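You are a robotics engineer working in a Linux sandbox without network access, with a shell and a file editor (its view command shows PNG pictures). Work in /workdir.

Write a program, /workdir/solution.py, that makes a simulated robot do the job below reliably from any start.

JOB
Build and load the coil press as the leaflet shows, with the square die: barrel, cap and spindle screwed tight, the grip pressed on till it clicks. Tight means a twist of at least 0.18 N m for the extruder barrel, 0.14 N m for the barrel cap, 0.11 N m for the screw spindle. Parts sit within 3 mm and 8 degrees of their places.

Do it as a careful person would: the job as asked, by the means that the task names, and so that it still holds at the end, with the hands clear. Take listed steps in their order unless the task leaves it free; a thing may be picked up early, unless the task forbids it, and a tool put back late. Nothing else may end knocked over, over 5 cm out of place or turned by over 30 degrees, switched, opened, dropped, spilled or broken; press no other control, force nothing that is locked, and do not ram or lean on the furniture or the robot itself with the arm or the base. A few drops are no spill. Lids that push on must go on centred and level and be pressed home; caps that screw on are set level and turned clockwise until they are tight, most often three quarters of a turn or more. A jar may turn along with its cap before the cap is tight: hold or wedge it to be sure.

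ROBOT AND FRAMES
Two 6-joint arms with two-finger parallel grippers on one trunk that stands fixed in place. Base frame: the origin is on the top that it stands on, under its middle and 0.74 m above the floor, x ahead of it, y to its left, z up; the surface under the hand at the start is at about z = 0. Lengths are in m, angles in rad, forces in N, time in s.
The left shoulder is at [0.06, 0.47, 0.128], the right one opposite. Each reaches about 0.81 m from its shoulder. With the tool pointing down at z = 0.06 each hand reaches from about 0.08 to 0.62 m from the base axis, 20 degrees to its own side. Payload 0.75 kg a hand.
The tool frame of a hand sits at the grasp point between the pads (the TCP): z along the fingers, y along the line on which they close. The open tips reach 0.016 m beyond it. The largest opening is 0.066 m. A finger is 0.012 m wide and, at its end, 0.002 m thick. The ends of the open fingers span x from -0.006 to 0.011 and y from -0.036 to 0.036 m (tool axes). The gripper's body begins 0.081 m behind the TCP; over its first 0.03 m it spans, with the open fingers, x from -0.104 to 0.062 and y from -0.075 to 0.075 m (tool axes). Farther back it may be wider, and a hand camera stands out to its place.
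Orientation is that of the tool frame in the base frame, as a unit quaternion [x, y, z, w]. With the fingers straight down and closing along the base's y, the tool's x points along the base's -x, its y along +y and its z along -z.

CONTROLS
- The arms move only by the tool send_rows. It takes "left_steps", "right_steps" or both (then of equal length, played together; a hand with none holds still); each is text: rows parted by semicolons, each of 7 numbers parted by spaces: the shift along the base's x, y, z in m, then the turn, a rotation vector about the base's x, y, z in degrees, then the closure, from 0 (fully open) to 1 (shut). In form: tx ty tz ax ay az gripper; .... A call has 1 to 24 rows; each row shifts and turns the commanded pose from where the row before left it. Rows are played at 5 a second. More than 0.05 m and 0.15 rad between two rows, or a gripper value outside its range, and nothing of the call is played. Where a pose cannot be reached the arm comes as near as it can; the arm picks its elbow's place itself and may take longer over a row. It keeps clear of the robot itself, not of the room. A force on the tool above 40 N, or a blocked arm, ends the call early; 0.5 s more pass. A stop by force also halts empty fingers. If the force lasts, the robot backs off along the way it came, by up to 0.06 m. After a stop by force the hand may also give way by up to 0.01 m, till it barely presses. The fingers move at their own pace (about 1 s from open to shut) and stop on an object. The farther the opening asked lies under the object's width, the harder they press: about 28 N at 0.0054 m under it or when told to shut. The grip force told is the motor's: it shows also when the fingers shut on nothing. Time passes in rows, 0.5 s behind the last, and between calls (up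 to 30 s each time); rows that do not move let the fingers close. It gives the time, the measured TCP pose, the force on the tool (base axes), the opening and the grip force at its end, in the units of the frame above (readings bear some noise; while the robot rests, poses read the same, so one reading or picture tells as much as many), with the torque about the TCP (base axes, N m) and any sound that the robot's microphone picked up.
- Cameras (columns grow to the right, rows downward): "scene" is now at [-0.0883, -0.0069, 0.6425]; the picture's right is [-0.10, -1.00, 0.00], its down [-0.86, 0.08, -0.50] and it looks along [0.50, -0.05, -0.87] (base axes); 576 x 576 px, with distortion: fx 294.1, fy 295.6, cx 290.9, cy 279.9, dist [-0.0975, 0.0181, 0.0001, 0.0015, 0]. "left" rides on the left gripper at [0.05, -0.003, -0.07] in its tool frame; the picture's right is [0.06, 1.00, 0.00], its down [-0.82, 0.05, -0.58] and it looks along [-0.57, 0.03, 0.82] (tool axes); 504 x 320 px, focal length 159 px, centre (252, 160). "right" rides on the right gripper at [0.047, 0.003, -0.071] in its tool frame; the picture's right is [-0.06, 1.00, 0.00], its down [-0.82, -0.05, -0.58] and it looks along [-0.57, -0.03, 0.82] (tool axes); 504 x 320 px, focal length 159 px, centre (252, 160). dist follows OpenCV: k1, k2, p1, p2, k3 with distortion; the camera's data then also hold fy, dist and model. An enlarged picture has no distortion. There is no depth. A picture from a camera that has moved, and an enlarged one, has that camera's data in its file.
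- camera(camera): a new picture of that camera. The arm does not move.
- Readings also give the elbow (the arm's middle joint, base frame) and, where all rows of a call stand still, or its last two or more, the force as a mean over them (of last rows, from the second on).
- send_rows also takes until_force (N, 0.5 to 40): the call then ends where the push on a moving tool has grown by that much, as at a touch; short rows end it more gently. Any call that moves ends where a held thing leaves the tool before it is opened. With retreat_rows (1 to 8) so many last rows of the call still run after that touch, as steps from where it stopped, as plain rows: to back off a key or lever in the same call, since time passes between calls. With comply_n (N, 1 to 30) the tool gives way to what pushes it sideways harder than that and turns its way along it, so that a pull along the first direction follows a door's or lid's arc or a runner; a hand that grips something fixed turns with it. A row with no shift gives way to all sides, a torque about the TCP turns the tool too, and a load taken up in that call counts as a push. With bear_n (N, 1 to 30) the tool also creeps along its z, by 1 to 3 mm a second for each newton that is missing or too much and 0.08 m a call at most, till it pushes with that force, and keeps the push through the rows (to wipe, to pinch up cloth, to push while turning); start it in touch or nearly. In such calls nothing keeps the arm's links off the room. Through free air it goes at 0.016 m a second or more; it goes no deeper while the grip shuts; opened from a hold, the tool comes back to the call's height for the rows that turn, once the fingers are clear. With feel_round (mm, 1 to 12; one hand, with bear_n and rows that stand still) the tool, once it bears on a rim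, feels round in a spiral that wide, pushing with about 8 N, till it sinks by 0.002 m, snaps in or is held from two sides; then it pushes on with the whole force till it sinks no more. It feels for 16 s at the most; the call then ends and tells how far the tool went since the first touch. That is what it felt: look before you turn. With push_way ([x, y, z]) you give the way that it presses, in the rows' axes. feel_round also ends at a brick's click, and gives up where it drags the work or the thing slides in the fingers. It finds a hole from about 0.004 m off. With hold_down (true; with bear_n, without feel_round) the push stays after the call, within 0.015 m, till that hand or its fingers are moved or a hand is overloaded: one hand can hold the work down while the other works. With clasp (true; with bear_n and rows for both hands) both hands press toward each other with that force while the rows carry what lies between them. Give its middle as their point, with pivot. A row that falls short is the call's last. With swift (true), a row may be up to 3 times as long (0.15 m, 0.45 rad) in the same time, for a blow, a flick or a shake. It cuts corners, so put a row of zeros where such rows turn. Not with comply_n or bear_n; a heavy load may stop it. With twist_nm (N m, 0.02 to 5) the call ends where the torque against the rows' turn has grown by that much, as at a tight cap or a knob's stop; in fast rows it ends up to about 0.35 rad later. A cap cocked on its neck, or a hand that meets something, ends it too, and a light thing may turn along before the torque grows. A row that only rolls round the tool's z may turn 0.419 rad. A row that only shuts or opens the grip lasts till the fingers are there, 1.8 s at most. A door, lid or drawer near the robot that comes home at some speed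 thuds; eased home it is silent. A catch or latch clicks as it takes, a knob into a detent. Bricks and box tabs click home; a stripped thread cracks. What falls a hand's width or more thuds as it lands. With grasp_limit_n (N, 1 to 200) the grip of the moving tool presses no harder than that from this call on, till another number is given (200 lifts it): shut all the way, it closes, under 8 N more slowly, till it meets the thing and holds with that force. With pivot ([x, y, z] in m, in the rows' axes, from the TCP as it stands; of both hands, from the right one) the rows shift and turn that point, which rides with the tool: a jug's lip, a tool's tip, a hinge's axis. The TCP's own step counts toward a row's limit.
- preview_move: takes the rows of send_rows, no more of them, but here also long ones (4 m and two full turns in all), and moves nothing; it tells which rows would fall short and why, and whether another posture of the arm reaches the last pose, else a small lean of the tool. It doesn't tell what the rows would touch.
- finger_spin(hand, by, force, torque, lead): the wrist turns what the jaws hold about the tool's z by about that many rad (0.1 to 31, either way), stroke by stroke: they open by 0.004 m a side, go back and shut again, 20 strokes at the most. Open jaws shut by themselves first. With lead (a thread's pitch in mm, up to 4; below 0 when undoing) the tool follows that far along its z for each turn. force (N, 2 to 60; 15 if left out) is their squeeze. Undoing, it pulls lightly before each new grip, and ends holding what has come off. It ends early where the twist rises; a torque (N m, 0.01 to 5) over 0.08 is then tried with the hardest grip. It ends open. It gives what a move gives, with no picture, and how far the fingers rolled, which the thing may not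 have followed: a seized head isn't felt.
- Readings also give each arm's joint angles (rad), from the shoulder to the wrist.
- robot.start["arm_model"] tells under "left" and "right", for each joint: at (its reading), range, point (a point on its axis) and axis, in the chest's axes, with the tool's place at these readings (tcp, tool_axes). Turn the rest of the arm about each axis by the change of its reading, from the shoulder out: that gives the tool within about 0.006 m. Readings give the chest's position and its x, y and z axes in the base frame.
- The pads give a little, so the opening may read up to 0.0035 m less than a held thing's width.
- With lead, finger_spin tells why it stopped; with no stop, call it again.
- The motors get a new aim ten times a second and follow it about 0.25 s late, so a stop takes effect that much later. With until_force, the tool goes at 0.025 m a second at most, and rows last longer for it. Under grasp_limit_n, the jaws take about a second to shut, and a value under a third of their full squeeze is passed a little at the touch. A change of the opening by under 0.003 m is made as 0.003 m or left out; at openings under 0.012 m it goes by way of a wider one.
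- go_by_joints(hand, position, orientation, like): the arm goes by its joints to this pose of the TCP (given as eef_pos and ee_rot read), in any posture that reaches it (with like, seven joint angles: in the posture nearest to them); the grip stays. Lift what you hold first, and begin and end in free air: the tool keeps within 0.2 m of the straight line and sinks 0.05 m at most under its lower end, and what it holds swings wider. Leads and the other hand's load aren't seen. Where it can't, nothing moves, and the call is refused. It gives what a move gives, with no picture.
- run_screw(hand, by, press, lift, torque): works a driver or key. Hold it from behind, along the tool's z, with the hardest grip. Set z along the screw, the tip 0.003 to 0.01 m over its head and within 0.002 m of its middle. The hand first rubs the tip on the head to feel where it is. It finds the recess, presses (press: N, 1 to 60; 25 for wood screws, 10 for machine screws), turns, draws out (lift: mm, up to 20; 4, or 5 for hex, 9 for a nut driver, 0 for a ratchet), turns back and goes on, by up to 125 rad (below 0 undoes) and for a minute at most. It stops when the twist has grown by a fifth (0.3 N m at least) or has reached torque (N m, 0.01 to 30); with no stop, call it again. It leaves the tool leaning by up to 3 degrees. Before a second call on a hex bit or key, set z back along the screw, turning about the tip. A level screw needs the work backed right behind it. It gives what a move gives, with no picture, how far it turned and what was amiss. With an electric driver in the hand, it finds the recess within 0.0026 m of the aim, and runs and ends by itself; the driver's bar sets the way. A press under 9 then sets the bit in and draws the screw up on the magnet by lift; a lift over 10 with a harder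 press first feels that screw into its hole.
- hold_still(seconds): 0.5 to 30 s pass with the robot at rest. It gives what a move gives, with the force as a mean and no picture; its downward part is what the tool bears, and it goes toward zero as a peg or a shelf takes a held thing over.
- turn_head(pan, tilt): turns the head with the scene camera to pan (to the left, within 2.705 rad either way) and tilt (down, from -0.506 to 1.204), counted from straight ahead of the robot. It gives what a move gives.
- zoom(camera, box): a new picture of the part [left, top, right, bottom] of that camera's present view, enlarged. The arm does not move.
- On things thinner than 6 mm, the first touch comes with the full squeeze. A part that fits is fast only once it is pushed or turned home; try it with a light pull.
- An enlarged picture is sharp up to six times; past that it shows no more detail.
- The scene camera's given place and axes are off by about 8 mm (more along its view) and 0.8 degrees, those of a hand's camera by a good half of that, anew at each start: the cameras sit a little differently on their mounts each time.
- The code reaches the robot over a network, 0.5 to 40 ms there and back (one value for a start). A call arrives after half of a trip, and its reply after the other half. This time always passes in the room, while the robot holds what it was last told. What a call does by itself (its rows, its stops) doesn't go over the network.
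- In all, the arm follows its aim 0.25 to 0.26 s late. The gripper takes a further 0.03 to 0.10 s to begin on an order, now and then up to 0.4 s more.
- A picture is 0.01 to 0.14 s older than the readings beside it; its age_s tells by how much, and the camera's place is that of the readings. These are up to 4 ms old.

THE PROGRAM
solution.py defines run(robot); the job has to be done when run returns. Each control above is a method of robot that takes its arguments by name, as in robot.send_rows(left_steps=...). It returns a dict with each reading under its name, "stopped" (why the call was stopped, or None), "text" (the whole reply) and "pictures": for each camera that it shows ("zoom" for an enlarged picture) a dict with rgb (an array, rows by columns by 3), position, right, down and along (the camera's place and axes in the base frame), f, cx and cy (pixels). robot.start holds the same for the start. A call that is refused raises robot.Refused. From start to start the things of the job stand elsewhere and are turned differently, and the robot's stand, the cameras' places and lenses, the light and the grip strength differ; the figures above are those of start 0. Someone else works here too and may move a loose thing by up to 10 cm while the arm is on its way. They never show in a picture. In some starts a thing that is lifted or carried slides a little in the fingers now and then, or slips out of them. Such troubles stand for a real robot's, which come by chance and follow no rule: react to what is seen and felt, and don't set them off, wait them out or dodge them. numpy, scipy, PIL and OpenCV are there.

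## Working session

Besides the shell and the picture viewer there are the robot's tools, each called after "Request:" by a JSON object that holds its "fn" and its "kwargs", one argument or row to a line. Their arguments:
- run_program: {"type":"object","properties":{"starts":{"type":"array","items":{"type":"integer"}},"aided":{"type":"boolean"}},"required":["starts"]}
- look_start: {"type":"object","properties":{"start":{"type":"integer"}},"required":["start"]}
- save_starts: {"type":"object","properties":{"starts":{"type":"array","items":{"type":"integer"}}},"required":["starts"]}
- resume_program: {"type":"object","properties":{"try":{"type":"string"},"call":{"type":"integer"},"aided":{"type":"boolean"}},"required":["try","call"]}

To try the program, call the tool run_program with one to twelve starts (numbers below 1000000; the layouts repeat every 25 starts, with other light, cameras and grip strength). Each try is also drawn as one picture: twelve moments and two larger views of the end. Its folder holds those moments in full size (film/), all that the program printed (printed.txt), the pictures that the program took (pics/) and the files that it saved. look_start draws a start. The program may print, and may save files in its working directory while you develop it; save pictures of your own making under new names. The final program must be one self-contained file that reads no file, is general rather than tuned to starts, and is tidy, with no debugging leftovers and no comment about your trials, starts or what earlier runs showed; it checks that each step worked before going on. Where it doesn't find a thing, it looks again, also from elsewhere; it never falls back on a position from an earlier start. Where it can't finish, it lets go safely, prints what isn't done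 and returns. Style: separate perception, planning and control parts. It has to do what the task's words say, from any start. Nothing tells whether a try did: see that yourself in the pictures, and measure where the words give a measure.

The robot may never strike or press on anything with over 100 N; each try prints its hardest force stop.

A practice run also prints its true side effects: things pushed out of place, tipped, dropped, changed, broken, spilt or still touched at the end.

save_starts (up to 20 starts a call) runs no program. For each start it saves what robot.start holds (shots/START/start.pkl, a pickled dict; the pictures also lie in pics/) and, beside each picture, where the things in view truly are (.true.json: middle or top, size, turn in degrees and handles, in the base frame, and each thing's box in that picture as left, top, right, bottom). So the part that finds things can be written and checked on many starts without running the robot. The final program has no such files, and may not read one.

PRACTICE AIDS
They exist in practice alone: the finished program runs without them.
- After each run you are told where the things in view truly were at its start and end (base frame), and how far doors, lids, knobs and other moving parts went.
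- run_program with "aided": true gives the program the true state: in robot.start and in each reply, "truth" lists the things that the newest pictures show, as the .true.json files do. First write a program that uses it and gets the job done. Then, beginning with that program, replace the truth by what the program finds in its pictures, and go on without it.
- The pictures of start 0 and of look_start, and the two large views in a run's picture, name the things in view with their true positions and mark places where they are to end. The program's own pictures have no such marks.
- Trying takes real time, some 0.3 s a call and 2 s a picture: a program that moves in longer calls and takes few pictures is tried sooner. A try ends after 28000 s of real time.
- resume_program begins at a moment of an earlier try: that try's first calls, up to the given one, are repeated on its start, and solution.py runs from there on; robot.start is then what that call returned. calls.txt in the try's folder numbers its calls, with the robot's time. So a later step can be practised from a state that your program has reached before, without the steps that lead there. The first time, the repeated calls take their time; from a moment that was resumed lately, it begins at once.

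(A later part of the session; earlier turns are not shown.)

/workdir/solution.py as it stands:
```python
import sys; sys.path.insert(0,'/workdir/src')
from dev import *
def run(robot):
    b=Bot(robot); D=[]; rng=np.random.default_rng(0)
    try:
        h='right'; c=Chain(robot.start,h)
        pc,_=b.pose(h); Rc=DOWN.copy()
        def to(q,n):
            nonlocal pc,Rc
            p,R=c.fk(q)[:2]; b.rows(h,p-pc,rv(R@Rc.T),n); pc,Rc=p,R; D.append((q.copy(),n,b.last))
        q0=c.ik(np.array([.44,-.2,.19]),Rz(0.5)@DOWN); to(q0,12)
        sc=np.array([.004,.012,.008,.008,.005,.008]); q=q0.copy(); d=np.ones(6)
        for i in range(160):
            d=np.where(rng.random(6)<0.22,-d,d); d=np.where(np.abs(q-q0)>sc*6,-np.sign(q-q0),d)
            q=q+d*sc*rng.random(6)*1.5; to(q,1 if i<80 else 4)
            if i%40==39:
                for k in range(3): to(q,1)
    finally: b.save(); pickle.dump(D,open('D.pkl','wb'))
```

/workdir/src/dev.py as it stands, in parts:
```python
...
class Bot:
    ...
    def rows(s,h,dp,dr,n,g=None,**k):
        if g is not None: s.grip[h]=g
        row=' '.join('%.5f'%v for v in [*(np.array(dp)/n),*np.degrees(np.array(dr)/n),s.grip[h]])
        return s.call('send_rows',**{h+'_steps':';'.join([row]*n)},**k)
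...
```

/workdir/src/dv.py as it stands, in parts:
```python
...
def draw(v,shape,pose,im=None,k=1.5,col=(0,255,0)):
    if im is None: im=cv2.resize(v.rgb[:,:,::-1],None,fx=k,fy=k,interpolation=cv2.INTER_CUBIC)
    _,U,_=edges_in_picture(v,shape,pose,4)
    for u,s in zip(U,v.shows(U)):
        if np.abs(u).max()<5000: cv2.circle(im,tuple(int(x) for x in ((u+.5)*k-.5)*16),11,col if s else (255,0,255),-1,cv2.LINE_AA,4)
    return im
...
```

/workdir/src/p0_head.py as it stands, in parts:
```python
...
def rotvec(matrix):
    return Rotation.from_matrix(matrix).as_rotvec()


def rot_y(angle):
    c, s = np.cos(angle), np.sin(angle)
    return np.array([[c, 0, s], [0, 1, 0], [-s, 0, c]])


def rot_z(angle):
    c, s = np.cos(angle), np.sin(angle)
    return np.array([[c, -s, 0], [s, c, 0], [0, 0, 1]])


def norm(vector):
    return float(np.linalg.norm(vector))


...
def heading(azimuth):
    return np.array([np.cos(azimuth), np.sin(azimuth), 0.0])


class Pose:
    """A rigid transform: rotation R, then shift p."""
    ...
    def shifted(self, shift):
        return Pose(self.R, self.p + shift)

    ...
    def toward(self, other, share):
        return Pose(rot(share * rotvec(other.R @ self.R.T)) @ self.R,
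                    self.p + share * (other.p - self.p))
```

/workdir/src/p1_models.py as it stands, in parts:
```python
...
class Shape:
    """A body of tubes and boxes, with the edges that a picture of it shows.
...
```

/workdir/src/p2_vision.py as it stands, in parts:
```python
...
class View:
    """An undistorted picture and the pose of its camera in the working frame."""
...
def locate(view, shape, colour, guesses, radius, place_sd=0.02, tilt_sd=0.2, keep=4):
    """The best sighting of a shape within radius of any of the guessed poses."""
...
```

```bash
cd /workdir; cat src/p2_vision.py; cat src/kin.py; cat src/dev.py; cat build.py
```

```text
# ======================================================================================
# Perception
# ======================================================================================

# Mean and spread of log(R/G), log(G/B) and log brightness over the picture's median.
COLOURS = {
    "brass": ((0.39, 1.10, 0.0), (0.14, 0.33, 3.0)),
    "red": ((1.05, 0.30, 0.0), (0.22, 0.17, 3.0)),
    "clay": ((0.78, 0.55, 0.0), (0.12, 0.14, 3.0)),
    "blue": ((-0.30, -0.45, 0.0), (0.25, 0.28, 3.0)),
    "green": ((-0.08, 0.28, -0.5), (0.09, 0.13, 0.8)),
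    "white": ((0.12, 0.23, 0.45), (0.06, 0.08, 0.45)),
    "steel": ((0.14, 0.24, 0.0), (0.09, 0.11, 3.0)),
    "black": ((0.14, 0.18, -1.3), (0.14, 0.20, 0.6)),
}


class View:
    """An undistorted picture and the pose of its camera in the working frame."""

    def __init__(self, picture, pose=None):
        self.rgb = picture["rgb"]
        self.f = picture["f"]
        self.centre = np.array([picture["cx"], picture["cy"]]) - 0.5
        self.pose = pose or camera_pose(picture)
        self.size = np.array(self.rgb.shape[1::-1])
        self.free = np.ones(self.rgb.shape[:2], np.uint8)
        self._maps = {}

    def project(self, points):
        local = (np.asarray(points) - self.pose.p) @ self.pose.R
        return self.f * local[..., :2] / np.maximum(local[..., 2:], 1e-3) + self.centre

    def ray(self, pixel):
        return self.pose.R @ np.append((np.asarray(pixel) - self.centre) / self.f, 1)

    def on_level(self, pixel, height):
        ray = self.ray(pixel)
        return self.pose.p + ray * (height - self.pose.p[2]) / ray[2]

    def pixel_size(self, point):
        return float((point - self.pose.p) @ self.pose.axis) / self.f

    def hide(self, points, margin=4):
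        """Ignore from now on what lies behind the convex body that the points span."""
        hull = cv2.convexHull(np.clip(self.project(points), -9000, 9000).astype(np.int32))
        cv2.fillConvexPoly(self.free, hull, 0)
        cv2.polylines(self.free, [hull], True, 0, 2 * margin)
        self._maps = {}

    def shows(self, pixels):
        within = ((pixels > 3) & (pixels < self.size - 4)).all(-1)
        x, y = np.clip(np.round(pixels).astype(int), 0, self.size - 1).T
        return within & (self.free[y, x] > 0)

    @cached_property
    def tone(self):
        return cv2.GaussianBlur(np.log(self.rgb.astype(np.float32) + 25), (0, 0), 1.0)

    @cached_property
    def chroma(self):
        level = np.log(cv2.GaussianBlur(self.rgb.astype(np.float32), (0, 0), 1.2) + 4)
        red, green, blue = cv2.split(level)
        return np.dstack([red - green, green - blue, green - np.percentile(green[::4, ::4], 60)])

    def likeness(self, colour):
        """How well each pixel fits one of the COLOURS, from 0 to 1."""
        if colour not in self._maps:
            mean, spread = np.float32(COLOURS[colour])
            off = (((self.chroma - mean) / spread) ** 2).sum(2)
            self._maps[colour] = 1 / (1 + (off / 3) ** 2)
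        return self._maps[colour]

    def oriented_edges(self, shrink):
        """Edge evidence for eight directions of the normal, in a picture shrunk so often."""
        if shrink not in self._maps:
            small = shrunk(self.tone, shrink)
            gx, gy = cv2.Sobel(small, -1, 1, 0) / 8, cv2.Sobel(small, -1, 0, 1) / 8
            xx, yy, xy = (gx * gx).sum(2), (gy * gy).sum(2), (gx * gy).sum(2)
            hidden = shrunk(self.free.astype(np.float32), shrink) < 0.99
            maps = []
            for twice in around(8):
                along = (xx - yy) * np.cos(twice) + 2 * xy * np.sin(twice)
                evidence = np.float32(np.maximum(along, 0) ** 2 / (xx + yy + 0.03 ** 2) ** 2)
                evidence = cv2.blur(cv2.dilate(evidence, np.ones((2, 2))), (2, 2), anchor=(0, 0))
                maps.append(np.where(hidden, np.float32(0.3), evidence))
            self._maps[shrink] = maps
        return self._maps[shrink]

    def nearest_edges(self, pixels, normals, spread):
        """For each pixel, the offset along its normal to the best edge, and its strength."""
        steps = np.arange(-int(2.5 * spread) - 3, int(2.5 * spread) + 4)
        across = normals[:, ::-1] * [1, -1]
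        grid = (pixels[:, None, None] + normals[:, None, None] * steps[:, None, None]
                + across[:, None, None] * np.array([-2, 0, 2])[:, None])
        grid = grid.reshape(len(pixels), -1, 2).astype(np.float32)
        tones = cv2.remap(self.tone, grid, None, cv2.INTER_LINEAR, None, cv2.BORDER_REPLICATE)
        tones = tones.reshape(len(pixels), -1, 3, 3).mean(2)
        slope = np.linalg.norm(tones[:, 2:] - tones[:, :-2], axis=2) / 2
        before, here, after = slope[:, :-2], slope[:, 1:-1], slope[:, 2:]
        strength = ((here >= before) & (here > after)) * here ** 2 / (here ** 2 + 0.025 ** 2)
        best = (strength * np.exp(-0.5 * (steps[2:-2] / spread) ** 2)).argmax(1)
        pick = np.arange(len(pixels)), best
        bend = np.minimum(before[pick] - 2 * here[pick] + after[pick], -1e-9)
        offsets = steps[2:-2][best] + np.clip(0.5 * (before[pick] - after[pick]) / bend, -1, 1)
        return offsets, strength[pick] * self.shows(pixels + normals * offsets[:, None])


def camera_pose(picture):
    axes = np.column_stack([picture["right"], picture["down"], picture["along"]])
    return Pose(Rotation.from_matrix(axes).as_matrix(), picture["position"])


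def shrunk(image, times):
    rows, columns = image.shape[0] // times, image.shape[1] // times
    return cv2.resize(image[:rows * times, :columns * times], (columns, rows),
                      interpolation=cv2.INTER_AREA)


@dataclass
class Sighting:
    pose: Pose
    edges: float = 0.0      # share of the expected edges that the picture bears out
    colour: float = 0.0     # share of the body that has the expected colour
    shown: float = 0.0      # share of the edges that nothing hides

    @property
    def score(self):
        return self.edges * (0.4 + 0.6 * self.colour) * min(1.0, 0.4 + self.shown)


def edges_in_picture(view, shape, pose, spacing):
    """The shape's visible edge points, about spacing pixels apart: place, pixel and normal."""
    step = max(spacing * view.pixel_size(pose(shape.hull.mean(0))), 0.0005)
    points, tangents = shape.edges(pose.inv(view.pose.p), step)
    points = pose(points)
    pixels = view.project(points)
    along = view.project(points + 1e-4 * tangents @ pose.R.T) - pixels
    along /= np.linalg.norm(along, axis=1, keepdims=True) + 1e-12
    return points, pixels, along[:, ::-1] * [1, -1]


def slide_to_match(view, shape, colour, pose, radius):
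    """Shift a pose across the line of sight, by radius at most, to where it fits best."""
    middle = pose(shape.hull.mean(0))
    size = view.pixel_size(middle)
    shrink = int(np.clip(round(0.0008 / size), 1, 4))
    reach = int(min(radius / (size * shrink), 110)) + 1
    _, pixels, normals = edges_in_picture(view, shape, pose, 4 * shrink)
    maps = view.oriented_edges(shrink)
    bins = np.round(np.arctan2(normals[:, 1], normals[:, 0]) / np.pi * 8).astype(int) % 8

    def gather(layers, places, outside):
        total = np.full((2 * reach + 1,) * 2, outside * len(places), np.float32)
        for layer, (x, y) in zip(layers, np.round((places + 0.5) / shrink - 0.5).astype(int)):
            patch = layer[max(y - reach, 0):max(y + reach + 1, 0),
                          max(x - reach, 0):max(x + reach + 1, 0)]
            top, left = max(reach - y, 0), max(reach - x, 0)
            total[top:top + patch.shape[0], left:left + patch.shape[1]] += patch - outside
        return total / max(len(places), 1)

    score = gather([maps[b] for b in bins], pixels, 0.15)
    if colour:
        tint = shrunk(np.where(view.free, view.likeness(colour), np.float32(0.4)), shrink)
        core = view.project(pose(shape.core))
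        score *= 0.3 + 0.7 * gather([tint] * len(core), core, 0.2)
    row, column = np.unravel_index(score.argmax(), score.shape)
    pixel = view.project(middle) + shrink * np.array([column - reach, row - reach])
    shift = view.pose.p + view.ray(pixel) * size * view.f - middle
    return float(score.max()), pose.shifted(shift)


def fit_edges(view, shape, pose, spreads, prior=None, place_sd=0.02, tilt_sd=0.2):
    """Refine a pose until the shape's edges lie on the picture's, held loosely to a prior."""
    prior = prior or pose
    middle = shape.hull.mean(0)
    for spread in spreads:
        points, pixels, normals = edges_in_picture(view, shape, pose, 4)
        if view.shows(pixels).sum() < 8:
            break
        offsets, weights = view.nearest_edges(pixels, normals, spread)
        weights = weights * view.shows(pixels)
        local = (points - view.pose.p) @ view.pose.R
        depth = local[:, 2:]
        slope = np.hstack([normals, -(normals * local[:, :2]).sum(1, keepdims=True) / depth])
        slope = slope * view.f / depth @ view.pose.R.T
        centre = pose(middle)
        jacobian = np.hstack([slope, np.cross(points - centre, slope)])
        pull = 2 * spread ** 2 / np.repeat([place_sd, tilt_sd], 3) ** 2
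        wanted = np.r_[prior(middle) - centre, rotvec(prior.R @ pose.R.T)]
        step = np.zeros(6)
        for _ in range(4):
            trust = weights / (1 + ((offsets - jacobian @ step) / (0.5 * spread)) ** 2)
            step = np.linalg.solve(jacobian.T * trust @ jacobian + np.diag(pull),
                                   jacobian.T @ (trust * offsets) + pull * wanted)
        pose = pose.turned(rot(step[3:]), centre).shifted(step[:3])
    return pose


def judge(view, shape, colour, pose):
    _, pixels, normals = edges_in_picture(view, shape, pose, 3)
    shown = view.shows(pixels)
    if shown.sum() < 8:
        return Sighting(pose)
    offsets, strength = view.nearest_edges(pixels[shown], normals[shown], 1.5)
    tint = 1.0
    if colour:
        core = view.project(pose(shape.core))
        x, y = np.round(core[view.shows(core)]).astype(int).T
        tint = float(view.likeness(colour)[y, x].mean()) if len(x) else 0.5
    return Sighting(pose, float((strength * np.exp(-0.5 * offsets ** 2)).mean()), tint,
                    float(shown.mean()))


def locate(view, shape, colour, guesses, radius, place_sd=0.02, tilt_sd=0.2, keep=4):
    """The best sighting of a shape within radius of any of the guessed poses."""
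    middle = shape.hull.mean(0)
    if radius > 0:
        slid = sorted((slide_to_match(view, shape, colour, guess, radius) for guess in guesses),
                      key=lambda match: -match[0])
        guesses = [pose for _, pose in slid[:keep]]
    wide = float(np.clip(0.0016 / view.pixel_size(guesses[0](middle)), 2.5, 7))

    def refine(pose, prior, first):
        spreads = np.geomspace(first, 1.3, 3 + int(first))
        return judge(view, shape, colour,
                     fit_edges(view, shape, pose, spreads, prior, place_sd, tilt_sd)), prior

    best, prior = max((refine(pose, pose, wide) for pose in guesses), key=lambda s: s[0].score)
    sight = best.pose(middle) - view.pose.p
    for share in (-0.05, -0.02, 0.02, 0.05):
        if abs(share) * norm(sight) < 2 * place_sd:
            other, _ = refine(best.pose.shifted(share * sight), prior, max(wide / 2, 2))
            best = max(best, other, key=lambda s: s.score)
    return best
import numpy as np
from scipy.spatial.transform import Rotation
def rot(v): return Rotation.from_rotvec(v).as_matrix()
def rv(R): return Rotation.from_matrix(R).as_rotvec()
def wrap(a): return (a+np.pi)%(2*np.pi)-np.pi
REAL=[0,1,3,4,5,6]
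def rx(a): c,s=np.cos(a),np.sin(a); return np.array([[1,0,0],[0,c,-s],[0,s,c]])
def ry(a): c,s=np.cos(a),np.sin(a); return np.array([[c,0,s],[0,1,0],[-s,0,c]])
def rz(a): c,s=np.cos(a),np.sin(a); return np.array([[c,-s,0],[s,c,0],[0,0,1]])
class Chain:
    def __init__(s,start,hand):
        m=start['arm_model'][hand]; P=np.array(m['point'])+start['chest position']; at=np.array(m['at'])[REAL]
        s.lim=np.array(m['range'])[REAL]; s.sg=m['axis'][0][2]
        s.sh=P[1]; u=P[3]-P[1]
        s.l1=np.linalg.norm(u); s.l2=np.linalg.norm(P[5]-P[3]); s.l3=np.linalg.norm(np.array(m['tcp'])+start['chest position']-P[5])
        s.off=np.arctan2(u[0]*np.cos(s.sg*at[0])+u[1]*np.sin(s.sg*at[0]),u[2])-at[1]
    def fk(s,q):
        B=rz(s.sg*q[0]); e=s.sh+B@ry(q[1]+s.off)[:,2]*s.l1
        F=B@ry(q[1]+q[2]); w=e+F[:,2]*s.l2
        R=F@rz(s.sg*q[3])@ry(q[4])@rz(s.sg*q[5])
        return w+R[:,2]*s.l3,R,e,w
    def ik(s,p,R,flip=False):
        w=p-R[:,2]*s.l3-s.sh; az=np.arctan2(w[1],w[0]); r=np.hypot(w[0],w[1]); d=np.linalg.norm(w)
        if d>s.l1+s.l2: return None
        a=np.arctan2(r,w[2])-np.arccos((s.l1**2+d*d-s.l2**2)/(2*s.l1*d))
        f=np.arctan2(r-s.l1*np.sin(a),w[2]-s.l1*np.cos(a))
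        M=(rz(az)@ry(f)).T@R
        k=-1 if flip else 1
        q5=k*np.arccos(np.clip(M[2,2],-1,1)); q4=np.arctan2(k*M[1,2],k*M[0,2]); q6=np.arctan2(k*M[2,1],-k*M[2,0])
        return np.array([s.sg*az,a-s.off,f-a+s.off,s.sg*q4,q5,s.sg*q6])
"""Practice helpers (not part of the final program)."""
import numpy as np, cv2, pickle, time, json
from scipy.spatial.transform import Rotation as Rot
np.set_printoptions(precision=4, suppress=True, linewidth=200)
def rot(v): return Rot.from_rotvec(v).as_matrix()
def rv(R): return Rot.from_matrix(R).as_rotvec()
def Rz(a): return rot([0,0,a])
def Ry(a): return rot([0,a,0])
def Rx(a): return rot([a,0,0])
DOWN=np.diag([-1.,1,-1])
class Bot:
    def __init__(s,robot):
        s.r=robot; s.last=robot.start; s.grip={'left':0.,'right':0.}; s.log=[]; s.t0=time.time()
    def call(s,name,**k):
        t=time.time(); r=getattr(s.r,name)(**k)
        if 'left_eef_pos' in r: s.last=r
        s.log.append((name,k,r,time.time()-t)); return r
    def pose(s,h): return np.array(s.last[h+'_eef_pos']), Rot.from_quat(s.last[h+'_ee_rot']).as_matrix()
    def rows(s,h,dp,dr,n,g=None,**k):
        if g is not None: s.grip[h]=g
        row=' '.join('%.5f'%v for v in [*(np.array(dp)/n),*np.degrees(np.array(dr)/n),s.grip[h]])
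        return s.call('send_rows',**{h+'_steps':';'.join([row]*n)},**k)
    def move(s,h,p,R,step=0.03,**k):
        p0,R0=s.pose(h); dp=np.array(p)-p0; dr=rv(R@R0.T)
        n=int(max(np.linalg.norm(dp)/step,np.linalg.norm(dr)/0.13))+1
        m=(n+23)//24; n=(n+m-1)//m
        for i in range(m): r=s.rows(h,dp/m,dr/m,n,**k)
        return r
    def show(s,h,tag=''):
        p,R=s.pose(h); L=s.last
        print(tag,h,'t',L['t'],'p',p*1000,'rv',np.degrees(rv(R@DOWN.T)).round(2),'F',L[h+'_wrist_force'],'M',L[h+'_moment'],'op',L[h+'_opening'],L[h+'_finger_force'],L['stopped'])
    def save(s): pickle.dump((s.r.start,s.log),open('log.pkl','wb')); print('wall',time.time()-s.t0)
def proj(c,P):
    d=np.atleast_2d(P)-c['position']; x=d@c['right']/(d@c['along']); y=d@c['down']/(d@c['along'])
    if 'dist' in c:
        k1,k2,p1,p2,k3=c['dist']; r=x*x+y*y; g=1+k1*r+k2*r*r+k3*r**3
        x,y=x*g+2*p1*x*y+p2*(r+2*x*x),y*g+p1*(r+2*y*y)+2*p2*x*y
    return np.stack([c['f']*x+c['cx'],c.get('fy',c['f'])*y+c['cy']],-1)
def truth(r): 
    t=r['truth']; t=t['things'] if isinstance(t,dict) else t
    return {x['name']:x for x in t}
def zoom_at(b,cam,c,P,k):
    u,v=proj(c,P)[0]; H,W=c['rgb'].shape[:2]; w,h=W/k/2,H/k/2
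    u=np.clip(u,w,W-w); v=np.clip(v,h,H-h)
    return b.call('zoom',camera=cam,box=[float(u-w),float(v-h),float(u+w),float(v+h)])['pictures']['zoom']
from kin import Chain, REAL
def qread(b,h):
    c=Chain(b.r.start,h); return c,c.ik(*b.pose(h))
def jmove(b,h,dq,n=1,**k):
    c,q=qread(b,h); P=[c.fk(q+np.array(dq)*i/n)[:2] for i in range(n+1)]
    rows=[' '.join('%.6f'%v for v in [*(P[i+1][0]-P[i][0]),*np.degrees(rv(P[i+1][1]@P[i][1].T)),b.grip[h]]) for i in range(n)]
    return b.call('send_rows',**{h+'_steps':';'.join(rows)},**k)
import glob,sys
src=''.join(open(f).read() for f in sorted(glob.glob('/workdir/src/p[0-9]_*.py')))
open('/workdir/src/prog.py','w').write(src)
if len(sys.argv)>1: open('/workdir/solution.py','w').write(src)
```

View /workdir/start0/pics/000_scene.png

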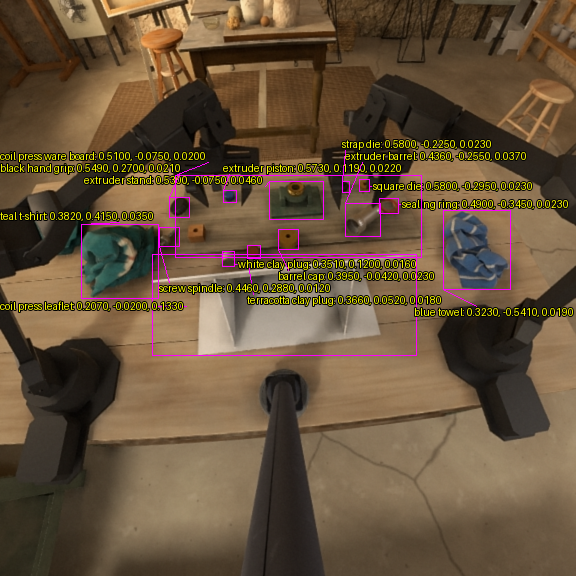

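```bash
cd /workdir; cat src/dv.py; python - <<'E'
import pickle,json
s=pickle.load(open('shots/0/start.pkl','rb'))
print(s.keys())
print(json.dumps(s['arm_model']['right'])[:1500])
t=json.load(open('shots/0/pics/000_scene.true.json'))
print(type(t))
for x in (t['things'] if isinstance(t,dict) else t): print(x)
E
```

```text
"""Practice helpers."""
import pickle,glob,json,time,sys,os
from prog import *
np.set_printoptions(precision=2, suppress=True, linewidth=200)
def draw(v,shape,pose,im=None,k=1.5,col=(0,255,0)):
    if im is None: im=cv2.resize(v.rgb[:,:,::-1],None,fx=k,fy=k,interpolation=cv2.INTER_CUBIC)
    _,U,_=edges_in_picture(v,shape,pose,4)
    for u,s in zip(U,v.shows(U)):
        if np.abs(u).max()<5000: cv2.circle(im,tuple(int(x) for x in ((u+.5)*k-.5)*16),11,col if s else (255,0,255),-1,cv2.LINE_AA,4)
    return im
def crop(v,shape,pose,size=380,txt=''):
    u=v.project(pose(shape.hull)); c=(u.max(0)+u.min(0))/2; k=float(np.clip(size/(np.ptp(u,axis=0).max()*1.25),0.7,5))
    im=draw(v,shape,pose,k=k); im=cv2.getRectSubPix(im,(size,size),tuple(float(x) for x in np.clip(c*k,0,np.array(im.shape[1::-1])-1)))
    cv2.putText(im,txt,(3,13),0,0.42,(0,255,255),1,cv2.LINE_AA); return im
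def mont(ims,nc,f='view/a.png'):
    ims=list(ims)
    while len(ims)%nc: ims.append(ims[0]*0)
    cv2.imwrite('/workdir/'+f,np.vstack([np.hstack(ims[i:i+nc]) for i in range(0,len(ims),nc)]))
def dims(views,poses,make,prm,free,colour=None):
    """Fit shape dimensions and poses together."""
    from scipy.optimize import least_squares
    prm=dict(prm); mk=lambda x:make(type('o',(),{**prm,**dict(zip(free,x))})); x=np.array([prm[k] for k in free],float); K=len(x)
    for sig in (4,3,3,2,2,1.5,1.5,1.2,1.2):
        A=np.zeros((K+6*len(views),)*2); b=np.zeros(len(A)); sh=mk(x)
        for i,(v,P) in enumerate(zip(views,poses)):
            W,u,n=edges_in_picture(v,sh,P,3); d,w=v.nearest_edges(u,n,sig); w=w*v.shows(u)/(1+(d/(.5*sig))**2)
            z=(W-v.pose.p)@v.pose.R; G=np.c_[n,-(n*z[:,:2]).sum(1)/z[:,2]]*v.f/z[:,2:]@v.pose.R.T
            L=P.inv(W); r=np.hypot(L[:,0],L[:,1]); J=np.zeros((len(W),len(A)))
            for j in range(K):
                s2=mk(x+np.eye(K)[j]); dL=np.zeros_like(L)
                for (z0,r0),(z1,r1) in zip(sh.circles,s2.circles):
                    m=(abs(L[:,2]-z0)<1e-6)&(abs(r-r0)<1e-6); dL[m]=np.c_[L[m,:2]*(r1/r0-1),np.full(m.sum(),z1-z0)]
                for (z0,z1,r0),(_,_,r1) in zip(sh.flanks,s2.flanks):
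                    m=(L[:,2]>z0+1e-6)&(L[:,2]<z1-1e-6)&(abs(r-r0)<1e-6); dL[m,:2]=L[m,:2]*(r1/r0-1)
                J[:,j]=(G*(dL@P.R.T)).sum(1)
            J[:,K+6*i:K+6*i+6]=np.c_[G,np.cross(W-P.p,G)]; A+=J.T@(J*w[:,None]); b+=J.T@(w*d)
        s=np.linalg.solve(A+np.diag([3.]*K+([1e4]*3+[1e2]*3)*len(views)),b); x=x+s[:K]
        poses=[Pose(rot(s[K+6*i+3:K+6*i+6])@P.R,P.p+s[K+6*i:K+6*i+3]) for i,P in enumerate(poses)]
    return {k:round(float(a),2) for k,a in zip(free,x)},mk(x),poses
dict_keys(['stopped', 'text', 't', 'left_eef_pos', 'left_ee_rot', 'left_wrist_force', 'left_moment', 'left_opening', 'left_finger_force', 'left_joint angles', 'left_elbow', 'right_eef_pos', 'right_ee_rot', 'right_wrist_force', 'right_moment', 'right_opening', 'right_finger_force', 'right_joint angles', 'right_elbow', 'chest position', 'chest axes', 'head pan, tilt', 'pictures', 'arm_model'])
{"at": [0.87476, 0.11624, 0.0, 1.39644, 0.0007, 1.63921, 0.87144], "range": [[-3.05433, 3.05433], [-1.81514, 1.22173], [0.0, 0.0], [0.03491, 3.10669], [-3.05433, 3.05433], [-1.8326, 2.19911], [-3.05433, 3.05433]], "point": [[0.06, -0.47, -0.048], [0.06, -0.47, 0.0], [0.06, -0.47, 0.0], [0.1202, -0.3979, 0.2911], [0.2483, -0.2447, 0.3027], [0.3123, -0.1681, 0.3085], [0.3115, -0.1689, 0.2038]], "axis": [[0.0, 0.0, 1.0], [-0.7674, 0.6412, 0.0], [0.0, 0.0, 0.0], [-0.7674, 0.6412, 0.0], [0.6401, 0.7661, 0.0581], [-0.7674, 0.6412, 0.0007], [-0.0072, -0.0074, -0.9999]], "slides": [false, false, false, false, false, false, false], "tcp": [0.3109, -0.1696, 0.1088], "tool_axes": [[-1.0, -0.0025, 0.0064], [-0.0025, 1.0, -0.0074], [-0.0064, -0.0074, -1.0]]}
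<class 'dict'>
{'name': 'extruder stand', 'centre': [0.53, -0.075, 0.046], 'size': [0.15, 0.11, 0.068], 'yaw': 90.0, 'tilt': 0, 'foot_top_z': [0.012, 0.08], 'box': [269, 181, 323, 219]}
{'name': 'sealing ring', 'centre': [0.49, -0.345, 0.023], 'size': [0.056, 0.056, 0.005], 'yaw': 90.0, 'tilt': 0, 'foot_top_z': [0.02, 0.025], 'box': [379, 198, 398, 213]}
{'name': 'square die', 'centre': [0.58, -0.295, 0.023], 'size': [0.037, 0.037, 0.009], 'yaw': 90.0, 'tilt': 0, 'foot_top_z': [0.018, 0.027], 'box': [359, 179, 369, 191]}
{'name': 'terracotta clay plug', 'centre': [0.366, 0.052, 0.018], 'size': [0.032, 0.032, 0.024], 'yaw': -136.0, 'tilt': 32, 'foot_top_z': [-0.004, 0.04], 'box': [247, 245, 260, 258]}
{'name': 'white clay plug', 'centre': [0.351, 0.12, 0.016], 'size': [0.032, 0.032, 0.024], 'yaw': 93.0, 'tilt': 90, 'foot_top_z': [-0.006, 0.038], 'box': [222, 251, 234, 266]}
{'name': 'extruder piston', 'centre': [0.573, 0.119, 0.022], 'size': [0.032, 0.032, 0.02], 'yaw': -99.0, 'tilt': 0, 'foot_top_z': [0.012, 0.032], 'box': [223, 190, 236, 202]}
{'name': 'extruder barrel', 'centre': [0.436, -0.255, 0.037], 'size': [0.054, 0.054, 0.095], 'yaw': -52.0, 'tilt': 95, 'foot_top_z': [0.006, 0.068], 'box': [345, 203, 380, 236]}
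{'name': 'barrel cap', 'centre': [0.395, -0.042, 0.023], 'size': [0.053, 0.053, 0.022], 'yaw': 157.0, 'tilt': 0, 'foot_top_z': [0.012, 0.034], 'box': [278, 229, 298, 249]}
{'name': 'screw spindle', 'centre': [0.446, 0.288, 0.012], 'size': [0.028, 0.028, 0.078], 'yaw': 10.0, 'tilt': 81, 'foot_top_z': [-0.01, 0.034], 'box': [159, 227, 179, 246]}
{'name': 'black hand grip', 'centre': [0.549, 0.27, 0.021], 'size': [0.056, 0.056, 0.02], 'yaw': 152.0, 'tilt': 25, 'foot_top_z': [-0.004, 0.046], 'box': [169, 197, 189, 217]}
{'name': 'coil press leaflet', 'centre': [0.207, -0.02, 0.133], 'size': [0.42, 0.193, 0.265], 'yaw': 91.0, 'tilt': 0, 'foot_top_z': [0.0, 0.265], 'box': [152, 254, 416, 355]}
{'name': 'coil press ware board', 'centre': [0.51, -0.075, 0.02], 'size': [0.68, 0.26, 0.04], 'yaw': 90.0, 'tilt': 0, 'foot_top_z': [0.0, 0.04], 'box': [175, 175, 421, 257]}
{'name': 'strap die', 'centre': [0.58, -0.225, 0.023], 'size': [0.037, 0.036, 0.009], 'yaw': 90.0, 'tilt': 0, 'foot_top_z': [0.018, 0.027], 'box': [342, 181, 349, 192]}
{'name': 'teal t-shirt', 'centre': [0.382, 0.415, 0.035], 'corners': [[0.491, 0.346, 0.003], [0.372, 0.528, 0.01], [0.274, 0.474, 0.004], [0.36, 0.325, 0.012]], 'top_z': 0.129, 'own_corners': [[0.462, 0.409, 0.002], [0.383, 0.389, 0.001], [0.364, 0.513, 0.001], [0.442, 0.342, 0.003]], 'lies_open': 0.18, 'neck': [0.289, 0.467, 0.002], 'box': [81, 224, 158, 298]}
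{'name': 'round die', 'centre': [0.58, -0.365, 0.023], 'size': [0.037, 0.037, 0.009], 'yaw': 90.0, 'tilt': 0, 'foot_top_z': [0.018, 0.027]}
{'name': 'blue towel', 'centre': [0.323, -0.541, 0.019], 'corners': [[0.439, -0.614, 0.005], [0.427, -0.51, 0.011], [0.216, -0.476, 0.002], [0.255, -0.625, 0.012]], 'top_z': 0.059, 'own_corners': [[0.266, -0.623, 0.001], [0.216, -0.476, 0.002], [0.312, -0.466, 0.029], [0.437, -0.581, 0.001]], 'lies_open': 0.25, 'box': [443, 210, 510, 289]}
```

```bash
cd /workdir; cat exp/c1.py; ls exp runs runs/*
```

```text
import sys; sys.path.insert(0,'/workdir/src')
from dv import *
st,log=pickle.load(open('runs/006_start8/log.pkl','rb')); T={t['name']:t for t in st['truth']}
Zs=[r['pictures']['zoom'] for n,k,r,t in log if n=='zoom']
Zs+= [dict(rgb=cv2.imread(f)[:,:,::-1].copy(),**json.load(open(f[:-3]+'json'))) for f in sorted(glob.glob('runs/004_start8/pics/*zoom.png'))[-2:]]
def guesses(c,h,lying):
    if lying: return [Pose(turn_onto(Z,heading(a)+Z*e),c-unit(heading(a)+Z*e)*h/2) for a in around(24) for e in (-.12,.12)]
    return [Pose(turn_onto(Z,a),c-unit(a)*h/2) for a in [Z]+[Z+.45*heading(a) for a in around(8)]]
M={
'black hand grip':([1,12],'black',lambda g:Shape(tubes=[(0,g.c,0,g.R),(0,20,0,g.r)],circles=[(20,g.r),(g.b,g.R)],flanks=[(g.b,g.c,g.R)]),dict(r=25,R=27.3,c=17,b=2),['r','b']),
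'screw spindle':([2,12],'steel',lambda g:Shape(tubes=[(0,g.a,0,g.t),(g.a,g.b,0,14),(g.a,78,0,g.p)],circles=[(g.a,g.R),(g.b,g.R),(77,g.p),(0.5,g.t-1)],flanks=[(2,g.a,g.t),(g.a,g.b,g.R),(g.b,76,g.p)]),dict(a=46,b=60,t=5,p=4,R=14),['a','b','t','p']),
'terracotta clay plug':([3,12],'clay',lambda g:Shape(tubes=[(0,24,0,g.r),(g.c,24-g.c,0,16)],circles=[(24,g.r),(24-g.c,16),(g.c,16),(0,g.r)],flanks=[(g.c,24-g.c,16)]),dict(r=14,c=2),['r','c']),
'barrel cap':([4,12],'brass',lambda g:Shape(tubes=[(0,g.h,g.i,26)],circles=[(g.h,g.r),(g.h,g.i),(0,26.3)],flanks=[(0,22,26.3)]),dict(r=26,i=6,h=22),['r','i','h']),
'extruder piston':([5],'blue',lambda g:Shape(tubes=[(0,20,0,g.r),(g.c,20-g.c,0,16)],circles=[(20,g.r),(20-g.c,16),(g.c,16),(0,g.r),(g.a,16),(g.b,16)],flanks=[(g.c,20-g.c,16)]),dict(r=14.5,c=1.5,a=7,b=11),['r','c','a','b']),
'sealing ring':([6,11],'red',lambda g:Shape(tubes=[(0,g.h,g.i,28)],circles=[(g.h,28),(g.h,g.i),(0,28),(0,g.i)]),dict(i=22.5,h=5),['i','h']),
'square die':([7,11],'brass',lambda g:Shape(tubes=[(0,g.h,0,18.5)],circles=[(g.h,18.5),(0,18.5)],lines=rectangle(6,6,g.h)),dict(h=9),['h']),
'extruder barrel':([8,11],'steel',lambda g:Shape(tubes=[(0,g.a,g.i,26.5),(g.a-3,95,g.j,g.r)],circles=[(0,26.7),(0,g.i),(g.a,26.7),(g.a,g.r),(95,g.r),(95,g.j)],flanks=[(0,g.a,26.7),(g.a,95,g.r)]),dict(a=22,i=22.5,r=21,j=17.5),['a','i','r','j'])}
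ims=[]
for n,(idx,col,make,prm,free) in M.items():
    sh=make(type('o',(),prm)); V=[View(Zs[i]) for i in idx]; t0=time.time()
    S=[locate(v,sh,col,guesses(np.array(T[n]['centre']),T[n]['size'][2],T[n]['tilt']>45)[:1 if T[n]['tilt']==0 else None],0.035) for v in V]
    t0=time.time()-t0
    d,sh,P=dims(V,[s.pose for s in S],make,prm,free); print(n,d,[(round(s.edges,2),round(s.colour,2)) for s in S],round(t0,1))
    ims+=[crop(v,sh,p,300) for v,p in zip(V,P)]
mont(ims,5)
exp:
a1.py
a2.py
a3.py
a4.py
a5.py
a6.py
a7.py
a8.py
a9.py
b1.py
c1.py
mount8.pkl
stand.pkl

runs:
002_start1
004_start8
005_start0
006_start8
007_start8
008_start1

runs/002_start1:
pics

runs/004_start8:
calls.txt
film
film.png
pics
printed.txt
solution.py

runs/005_start0:
calls.txt
film
film.png
log.pkl
pics
printed.txt
solution.py

runs/006_start8:
calls.txt
film
film.png
log.pkl
pics
printed.txt
solution.py

runs/007_start8:
D.pkl
calls.txt
film
film.png
log.pkl
pics
printed.txt
solution.py

runs/008_start1:
D.pkl
calls.txt
film
film.png
log.pkl
pics
printed.txt
solution.py
```

```bash
cd /workdir; cat > src/p3_planning.py <<'E'


# ======================================================================================
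# Planning
# ======================================================================================

JOINTS = [0, 1, 3, 4, 5, 6]     # the readings list a third joint that these arms lack


class Chain:
    """Kinematics of one arm: waist, shoulder, elbow and a spherical wrist."""

    def __init__(self, start, hand):
        model = start["arm_model"][hand]
        points = np.array(model["point"]) + start["chest position"]
        at = np.array(model["at"])[JOINTS]
        self.limits = np.array(model["range"])[JOINTS]
        self.sense = np.sign(model["axis"][0][2])
        self.shoulder = points[1]
        upper = points[3] - points[1]
        self.upper, self.fore = norm(upper), norm(points[5] - points[3])
        self.hand = norm(np.add(model["tcp"], start["chest position"]) - points[5])
        self.crook = np.arctan2(upper @ heading(self.sense * at[0]), upper[2]) - at[1]

    def links(self, q):
        """The elbow's place, the wrist's place and the tool's pose."""
        waist = rot_z(self.sense * q[0])
        elbow = self.shoulder + waist @ rot_y(q[1] + self.crook)[:, 2] * self.upper
        forearm = waist @ rot_y(q[1] + q[2])
        wrist = elbow + forearm[:, 2] * self.fore
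        R = forearm @ rot_z(self.sense * q[3]) @ rot_y(q[4]) @ rot_z(self.sense * q[5])
        return elbow, wrist, Pose(R, wrist + R[:, 2] * self.hand)

    def forward(self, q):
        return self.links(q)[2]

    def stretch(self, pose):
        """How much of its full length the arm needs for a pose."""
        return norm(pose.at(-self.hand) - self.shoulder) / (self.upper + self.fore)

    def inverse(self, pose, near=None):
        """Joint angles for a pose (limits not minded), in the wrist posture next to near."""
        wrist = pose.at(-self.hand) - self.shoulder
        azimuth, out, span = np.arctan2(wrist[1], wrist[0]), norm(wrist[:2]), norm(wrist)
        cosine = (self.upper ** 2 + span ** 2 - self.fore ** 2) / (2 * self.upper * span)
        upper = np.arctan2(out, wrist[2]) - np.arccos(np.clip(cosine, -1, 1))
        fore = np.arctan2(out - self.upper * np.sin(upper), wrist[2] - self.upper * np.cos(upper))
        rest = (rot_z(azimuth) @ rot_y(fore)).T @ pose.R
        postures = [np.array([self.sense * azimuth, upper - self.crook, fore - upper + self.crook,
                              self.sense * np.arctan2(k * rest[1, 2], k * rest[0, 2]),
                              k * np.arccos(np.clip(rest[2, 2], -1, 1)),
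                              self.sense * np.arctan2(k * rest[2, 1], -k * rest[2, 0])])
                    for k in (1, -1)]
        return min(postures, key=lambda q: abs(q[3] - (0 if near is None else near[3])))
E
cat > src/dv2.py <<'E'
"""Experiment arm (practice only)."""
from dv import *
BAND=np.array([2.6,21,8,2,3,3.5])*1e-3
DOWN=np.diag([-1.,1,-1])
class Link:
    def __init__(s,robot): s.robot=robot; s.now=robot.start; s.log=[]
    def __call__(s,name,**k):
        r=getattr(s.robot,name)(**k); s.log.append((name,k,r))
        if 'left_eef_pos' in r: s.now=r
        return r
    def save(s): pickle.dump((s.robot.start,s.log),open('log.pkl','wb'))
def jac(c,q):
    e,w,T=c.links(q); B=rot_z(c.sense*q[0]); F=B@rot_y(q[1]+q[2])
    ax=[c.sense*Z,B[:,1],B[:,1],c.sense*F[:,2],(F@rot_z(c.sense*q[3]))[:,1],c.sense*T.axis]; pt=[c.shoulder,c.shoulder,e,w,w,w]
    return np.array([np.r_[np.cross(a,T.p-p),a] for a,p in zip(ax,pt)]).T
class XArm:
    def __init__(s,link,hand):
        s.link=link; s.hand=hand; s.chain=Chain(link.robot.start,hand); s.play=np.zeros(6); s.grip=0.; s.band=BAND*.85
    def read(s,k): return s.link.now[s.hand+'_'+k]
    @property
    def pose(s): return Pose(Rotation.from_quat(s.read('ee_rot')).as_matrix(),s.read('eef_pos'))
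    @property
    def q(s): return s.chain.inverse(s.pose,np.array(s.read('joint angles'))[JOINTS])
    @property
    def tau(s): return jac(s.chain,s.q).T@np.r_[s.read('wrist_force'),s.read('moment')]
    def show(s,tag=''):
        P=s.pose; print(tag,s.hand[0],'t',s.link.now['t'],P.p*1000,'ax',P.axis,'F',s.read('wrist_force'),'M',s.read('moment'),'op',s.read('opening'),s.read('finger_force'),s.link.now['stopped'])
    def send(s,rows,**k):
        for i in range(0,len(rows),24):
            r=s.link('send_rows',**{s.hand+'_steps':';'.join(' '.join('%.6f'%v for v in [*w[:3],*np.degrees(w[3:]),s.grip]) for w in rows[i:i+24])},**k)
            if r['stopped']: break
        return r
    def run(s,path,**k):
        q0=s.q; aims=[q0+s.play]; last=q0; play=s.play.copy()
        for q in path:
            mv=np.abs(q-last)>2e-4; play=np.where(mv,np.sign(q-last)*s.band,play); last=np.where(mv,q,last); aims.append(q+play)
        P=[s.chain.forward(a) for a in aims]; rows=[]
        for a,b in zip(P,P[1:]):
            w=np.r_[b.p-a.p,rotvec(b.R@a.R.T)]; n=int(max(norm(w[:3])/.045,norm(w[3:])/.14))+1; rows+=[w/n]*n
        r=s.send(rows,**k); s.play=np.clip(aims[-1]-s.q,-s.band,s.band) if not r['stopped'] else s.play*0
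        return r
    def line(s,goal,step=.02,**k):
        P=s.pose; n=int(max(norm(goal.p-P.p)/step,norm(rotvec(goal.R@P.R.T))/.12))+1; q=s.q; path=[]
        for i in range(n): q=s.chain.inverse(P.toward(goal,(i+1)/n),q); path.append(q)
        return s.run(path,**k)
    def joint(s,goal,**k):
        q0=s.q; q1=s.chain.inverse(goal); n=int(np.abs((q1-q0)*[2,2,2,1,1,1]).max()/.11)+1
        return s.run([q0+(q1-q0)*(i+1)/n for i in range(n)],**k)
    def settle(s,goal,tol=.001,n=5):
        for i in range(n):
            if norm(goal.p-s.pose.p)<tol and norm(rotvec(goal.R@s.pose.R.T))<.008: break
            s.line(goal)
    def shut(s,g,**k): s.grip=g; return s.send([np.zeros(6)],**k)
    def tool(s,p,tilt=0,roll=0):
        d=p-s.chain.shoulder; az=np.arctan2(d[1],d[0]); return Pose(rot_z(az)@rot_y(np.pi-tilt)@rot_z(roll),p)
    def view(s,mount=None): 
        return View(s.link('camera',camera=s.hand)['pictures'][s.hand])
def truth(r):
    t=r['truth']; t=t['things'] if isinstance(t,dict) else t
    return {x['name']:x for x in t}
STAND=Shape(tubes=[(41,50,11.84,35),(50,64.9,11.84,21.5),(64.9,68,19.13,21.57)],boxes=[((-75,-55,0),(75,55,13.5)),((32,-24.5,0),(46,24.5,49)),((-46,-24.5,0),(-32,24.5,49))],circles=[(68,21.57),(68,19.13),(64.9,11.84),(64.9,19.13),(50,35),(41,35),(50,21.4)])
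E
python build.py
cat > solution.py <<'E'
import sys; sys.path.insert(0,'/workdir/src')
from dv2 import *
def run(robot):
    L=Link(robot); R=XArm(L,'right'); A=XArm(L,'left'); T=truth(robot.start)
    A.joint(A.tool(np.array([.3,.55,.3])))
    t=T['extruder stand']; S=Pose(rot_z(np.radians(t['yaw'])),[*t['centre'][:2],.012])
    tilt=.6
    G=R.tool(S.at(.066),tilt); print(R.chain.stretch(G))
    R.joint(G.shifted(-G.axis*.05+Z*.05)); R.settle(G.shifted(-G.axis*.06)); R.show()
    v=R.view(); s=locate(v,STAND,'brass',[S],.03); print(s.pose.p,s.pose.axis,s.edges); cv2.imwrite('v1.png',draw(v,STAND,s.pose))
    G=R.tool(s.pose.at(.060),tilt); G=G.shifted(-G.axis*.012)
    R.settle(G.shifted(-G.axis*.03)); R.settle(G); R.show('at'); R.shut(1); R.show('shut'); R.view()
    for i in range(4):
        R.line(R.pose.shifted(Z*.008)); R.show('up'); print(R.tau)
    R.view(); print(truth(L('camera',camera='scene'))['extruder stand'])
    R.line(R.pose.shifted([-.07,-.02,0])); R.show('side');print(truth(L('camera',camera='scene'))['extruder stand'])
    R.line(Pose(R.pose.R,[*R.pose.p[:2],G.p[2]]),.005); R.show('down'); R.shut(0); R.show('open')
    R.line(R.pose.shifted(Z*.1)); 
    L.save()
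E
```

```text
(no output)
```

Request:
{"fn": "run_program", "kwargs": {
  "starts": [0],
  "aided": true
}}

```text
start 0: the program ran to its end; ended at 27 s after 25 calls; force stops 0; side effects: none; picture: runs/009_start0/film.png
truly, at the start (base frame, m): extruder stand middle [0.53, -0.075, 0.046], turned 90.0 degrees; sealing ring middle [0.49, -0.345, 0.023], turned 90.0 degrees; square die middle [0.58, -0.295, 0.023], turned 90.0 degrees; terracotta clay plug middle [0.366, 0.052, 0.018], turned -136.0 degrees; white clay plug middle [0.351, 0.12, 0.016], turned 93.0 degrees; extruder piston middle [0.573, 0.119, 0.022], turned -99.0 degrees; extruder barrel middle [0.436, -0.255, 0.037], turned -52.0 degrees; barrel cap middle [0.395, -0.042, 0.023], turned 157.0 degrees; screw spindle middle [0.446, 0.288, 0.012], turned 10.0 degrees; black hand grip middle [0.549, 0.27, 0.021], turned 152.0 degrees; coil press leaflet middle [0.207, -0.02, 0.133], turned 91.0 degrees; coil press ware board middle [0.51, -0.075, 0.02], turned 90.0 degrees; strap die middle [0.58, -0.225, 0.023], turned 90.0 degrees; teal t-shirt middle [0.382, 0.415, 0.035], its own corners (two of the hem, then the upper outer ends) [[0.462, 0.409, 0.002], [0.383, 0.389, 0.001], [0.364, 0.513, 0.001], [0.442, 0.342, 0.003]], the middle of its top edge [0.289, 0.467, 0.002], 18% lying open; round die middle [0.58, -0.365, 0.023], turned 90.0 degrees; blue towel middle [0.323, -0.541, 0.019], its own corners [[0.266, -0.623, 0.001], [0.216, -0.476, 0.002], [0.312, -0.466, 0.029], [0.437, -0.581, 0.001]], 25% lying open
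truly, at the end (base frame, m): extruder stand middle [0.529, -0.077, 0.046], turned 88.0 degrees; sealing ring middle [0.49, -0.345, 0.023], turned 90.0 degrees; square die middle [0.58, -0.295, 0.023], turned 90.0 degrees; terracotta clay plug middle [0.366, 0.052, 0.018], turned -136.0 degrees; white clay plug middle [0.351, 0.12, 0.016], turned 93.0 degrees; extruder piston middle [0.573, 0.119, 0.022], turned -99.0 degrees; extruder barrel middle [0.457, -0.239, 0.037], turned 30.0 degrees; barrel cap middle [0.395, -0.042, 0.023], turned 157.0 degrees; screw spindle middle [0.446, 0.288, 0.012], turned 10.0 degrees; black hand grip middle [0.549, 0.27, 0.021], turned 152.0 degrees; coil press ware board middle [0.51, -0.075, 0.02], turned 90.0 degrees; strap die middle [0.58, -0.225, 0.023], turned 90.0 degrees; coil press leaflet middle [0.207, -0.02, 0.133], turned 91.0 degrees; teal t-shirt middle [0.382, 0.415, 0.035], its own corners (two of the hem, then the upper outer ends) [[0.462, 0.409, 0.002], [0.383, 0.389, 0.001], [0.364, 0.513, 0.001], [0.442, 0.342, 0.003]], the middle of its top edge [0.289, 0.467, 0.002], 18% lying open; round die middle [0.58, -0.365, 0.023], turned 90.0 degrees; folded teal t-shirt middle [0.545, 0.668, 0.031], turned 91.0 degrees
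0.8486110549956115
 r t 11.4 [504.8 -96.6 127. ] ax [ 0.43  0.37 -0.82] F [4.0, 2.8, -4.9] M [-0.18, 0.29, 0.0] op 0.0659 0.1 None
[ 0.53 -0.08  0.01] [-0.02  0.04  1.  ] 0.7281266294388385
at r t 14.9 [525.3 -81.8  84.2] ax [ 0.43  0.36 -0.83] F [-13.8, -11.9, 0.8] M [-0.22, 0.31, -0.01] op 0.0659 0.1 None
shut r t 16.6 [522.9 -77.4  84.1] ax [ 0.43  0.36 -0.83] F [-14.4, -10.3, 1.1] M [0.33, -0.14, 0.16] op 0.0425 27.8 None
up r t 17.3 [522.2 -78.2  85.5] ax [ 0.42  0.35 -0.84] F [-15.3, -11.2, -17.6] M [0.09, -0.29, 0.17] op 0.0422 26.9 None
[ 0.99 11.19 11.61  0.01  4.8  -0.21]
up r t 18.1 [521.9 -79.   87.5] ax [ 0.41  0.34 -0.84] F [-15.4, -8.9, -19.1] M [0.05, -0.32, 0.17] op 0.0422 26.5 None
[ 2.08 11.99 11.78  0.21  4.72 -0.23]
up r t 18.8 [522.3 -79.4  90.9] ax [ 0.4   0.34 -0.85] F [-7.0, -5.8, -15.1] M [0.24, -0.23, 0.18] op 0.0418 25.7 None
[ 0.23  9.14  7.93 -0.    2.81 -0.13]
up r t 20.2 [528.2 -78.1 115.7] ax [ 0.43  0.36 -0.83] F [-11.3, -9.5, -4.5] M [0.26, -0.2, 0.0] op 0.0 21.0 stopped in row 1 (right hand): the held thing left the tool; the commanded pose is now the measured one
[-0.02  2.61  4.98  0.06  2.63  0.04]
{'name': 'extruder stand', 'centre': [0.529, -0.077, 0.046], 'size': [0.15, 0.11, 0.068], 'yaw': 88.0, 'tilt': 0, 'foot_top_z': [0.012, 0.08]}
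side r t 21.5 [459.  -98.4 113.8] ax [ 0.43  0.36 -0.83] F [13.9, 12.6, -1.8] M [-0.23, 0.28, -0.02] op 0.0 21.5 None
{'name': 'extruder stand', 'centre': [0.529, -0.077, 0.046], 'size': [0.15, 0.11, 0.068], 'yaw': 88.0, 'tilt': 0, 'foot_top_z': [0.012, 0.08]}
down r t 23.5 [458.  -99.   85.3] ax [ 0.43  0.36 -0.83] F [3.3, 1.4, 5.5] M [-0.22, 0.28, -0.06] op 0.0 21.3 None
open r t 25.4 [458.2 -98.5  85.1] ax [ 0.43  0.36 -0.83] F [0.0, -0.4, 0.1] M [0.11, -0.05, 0.01] op 0.0659 0.0 None
```

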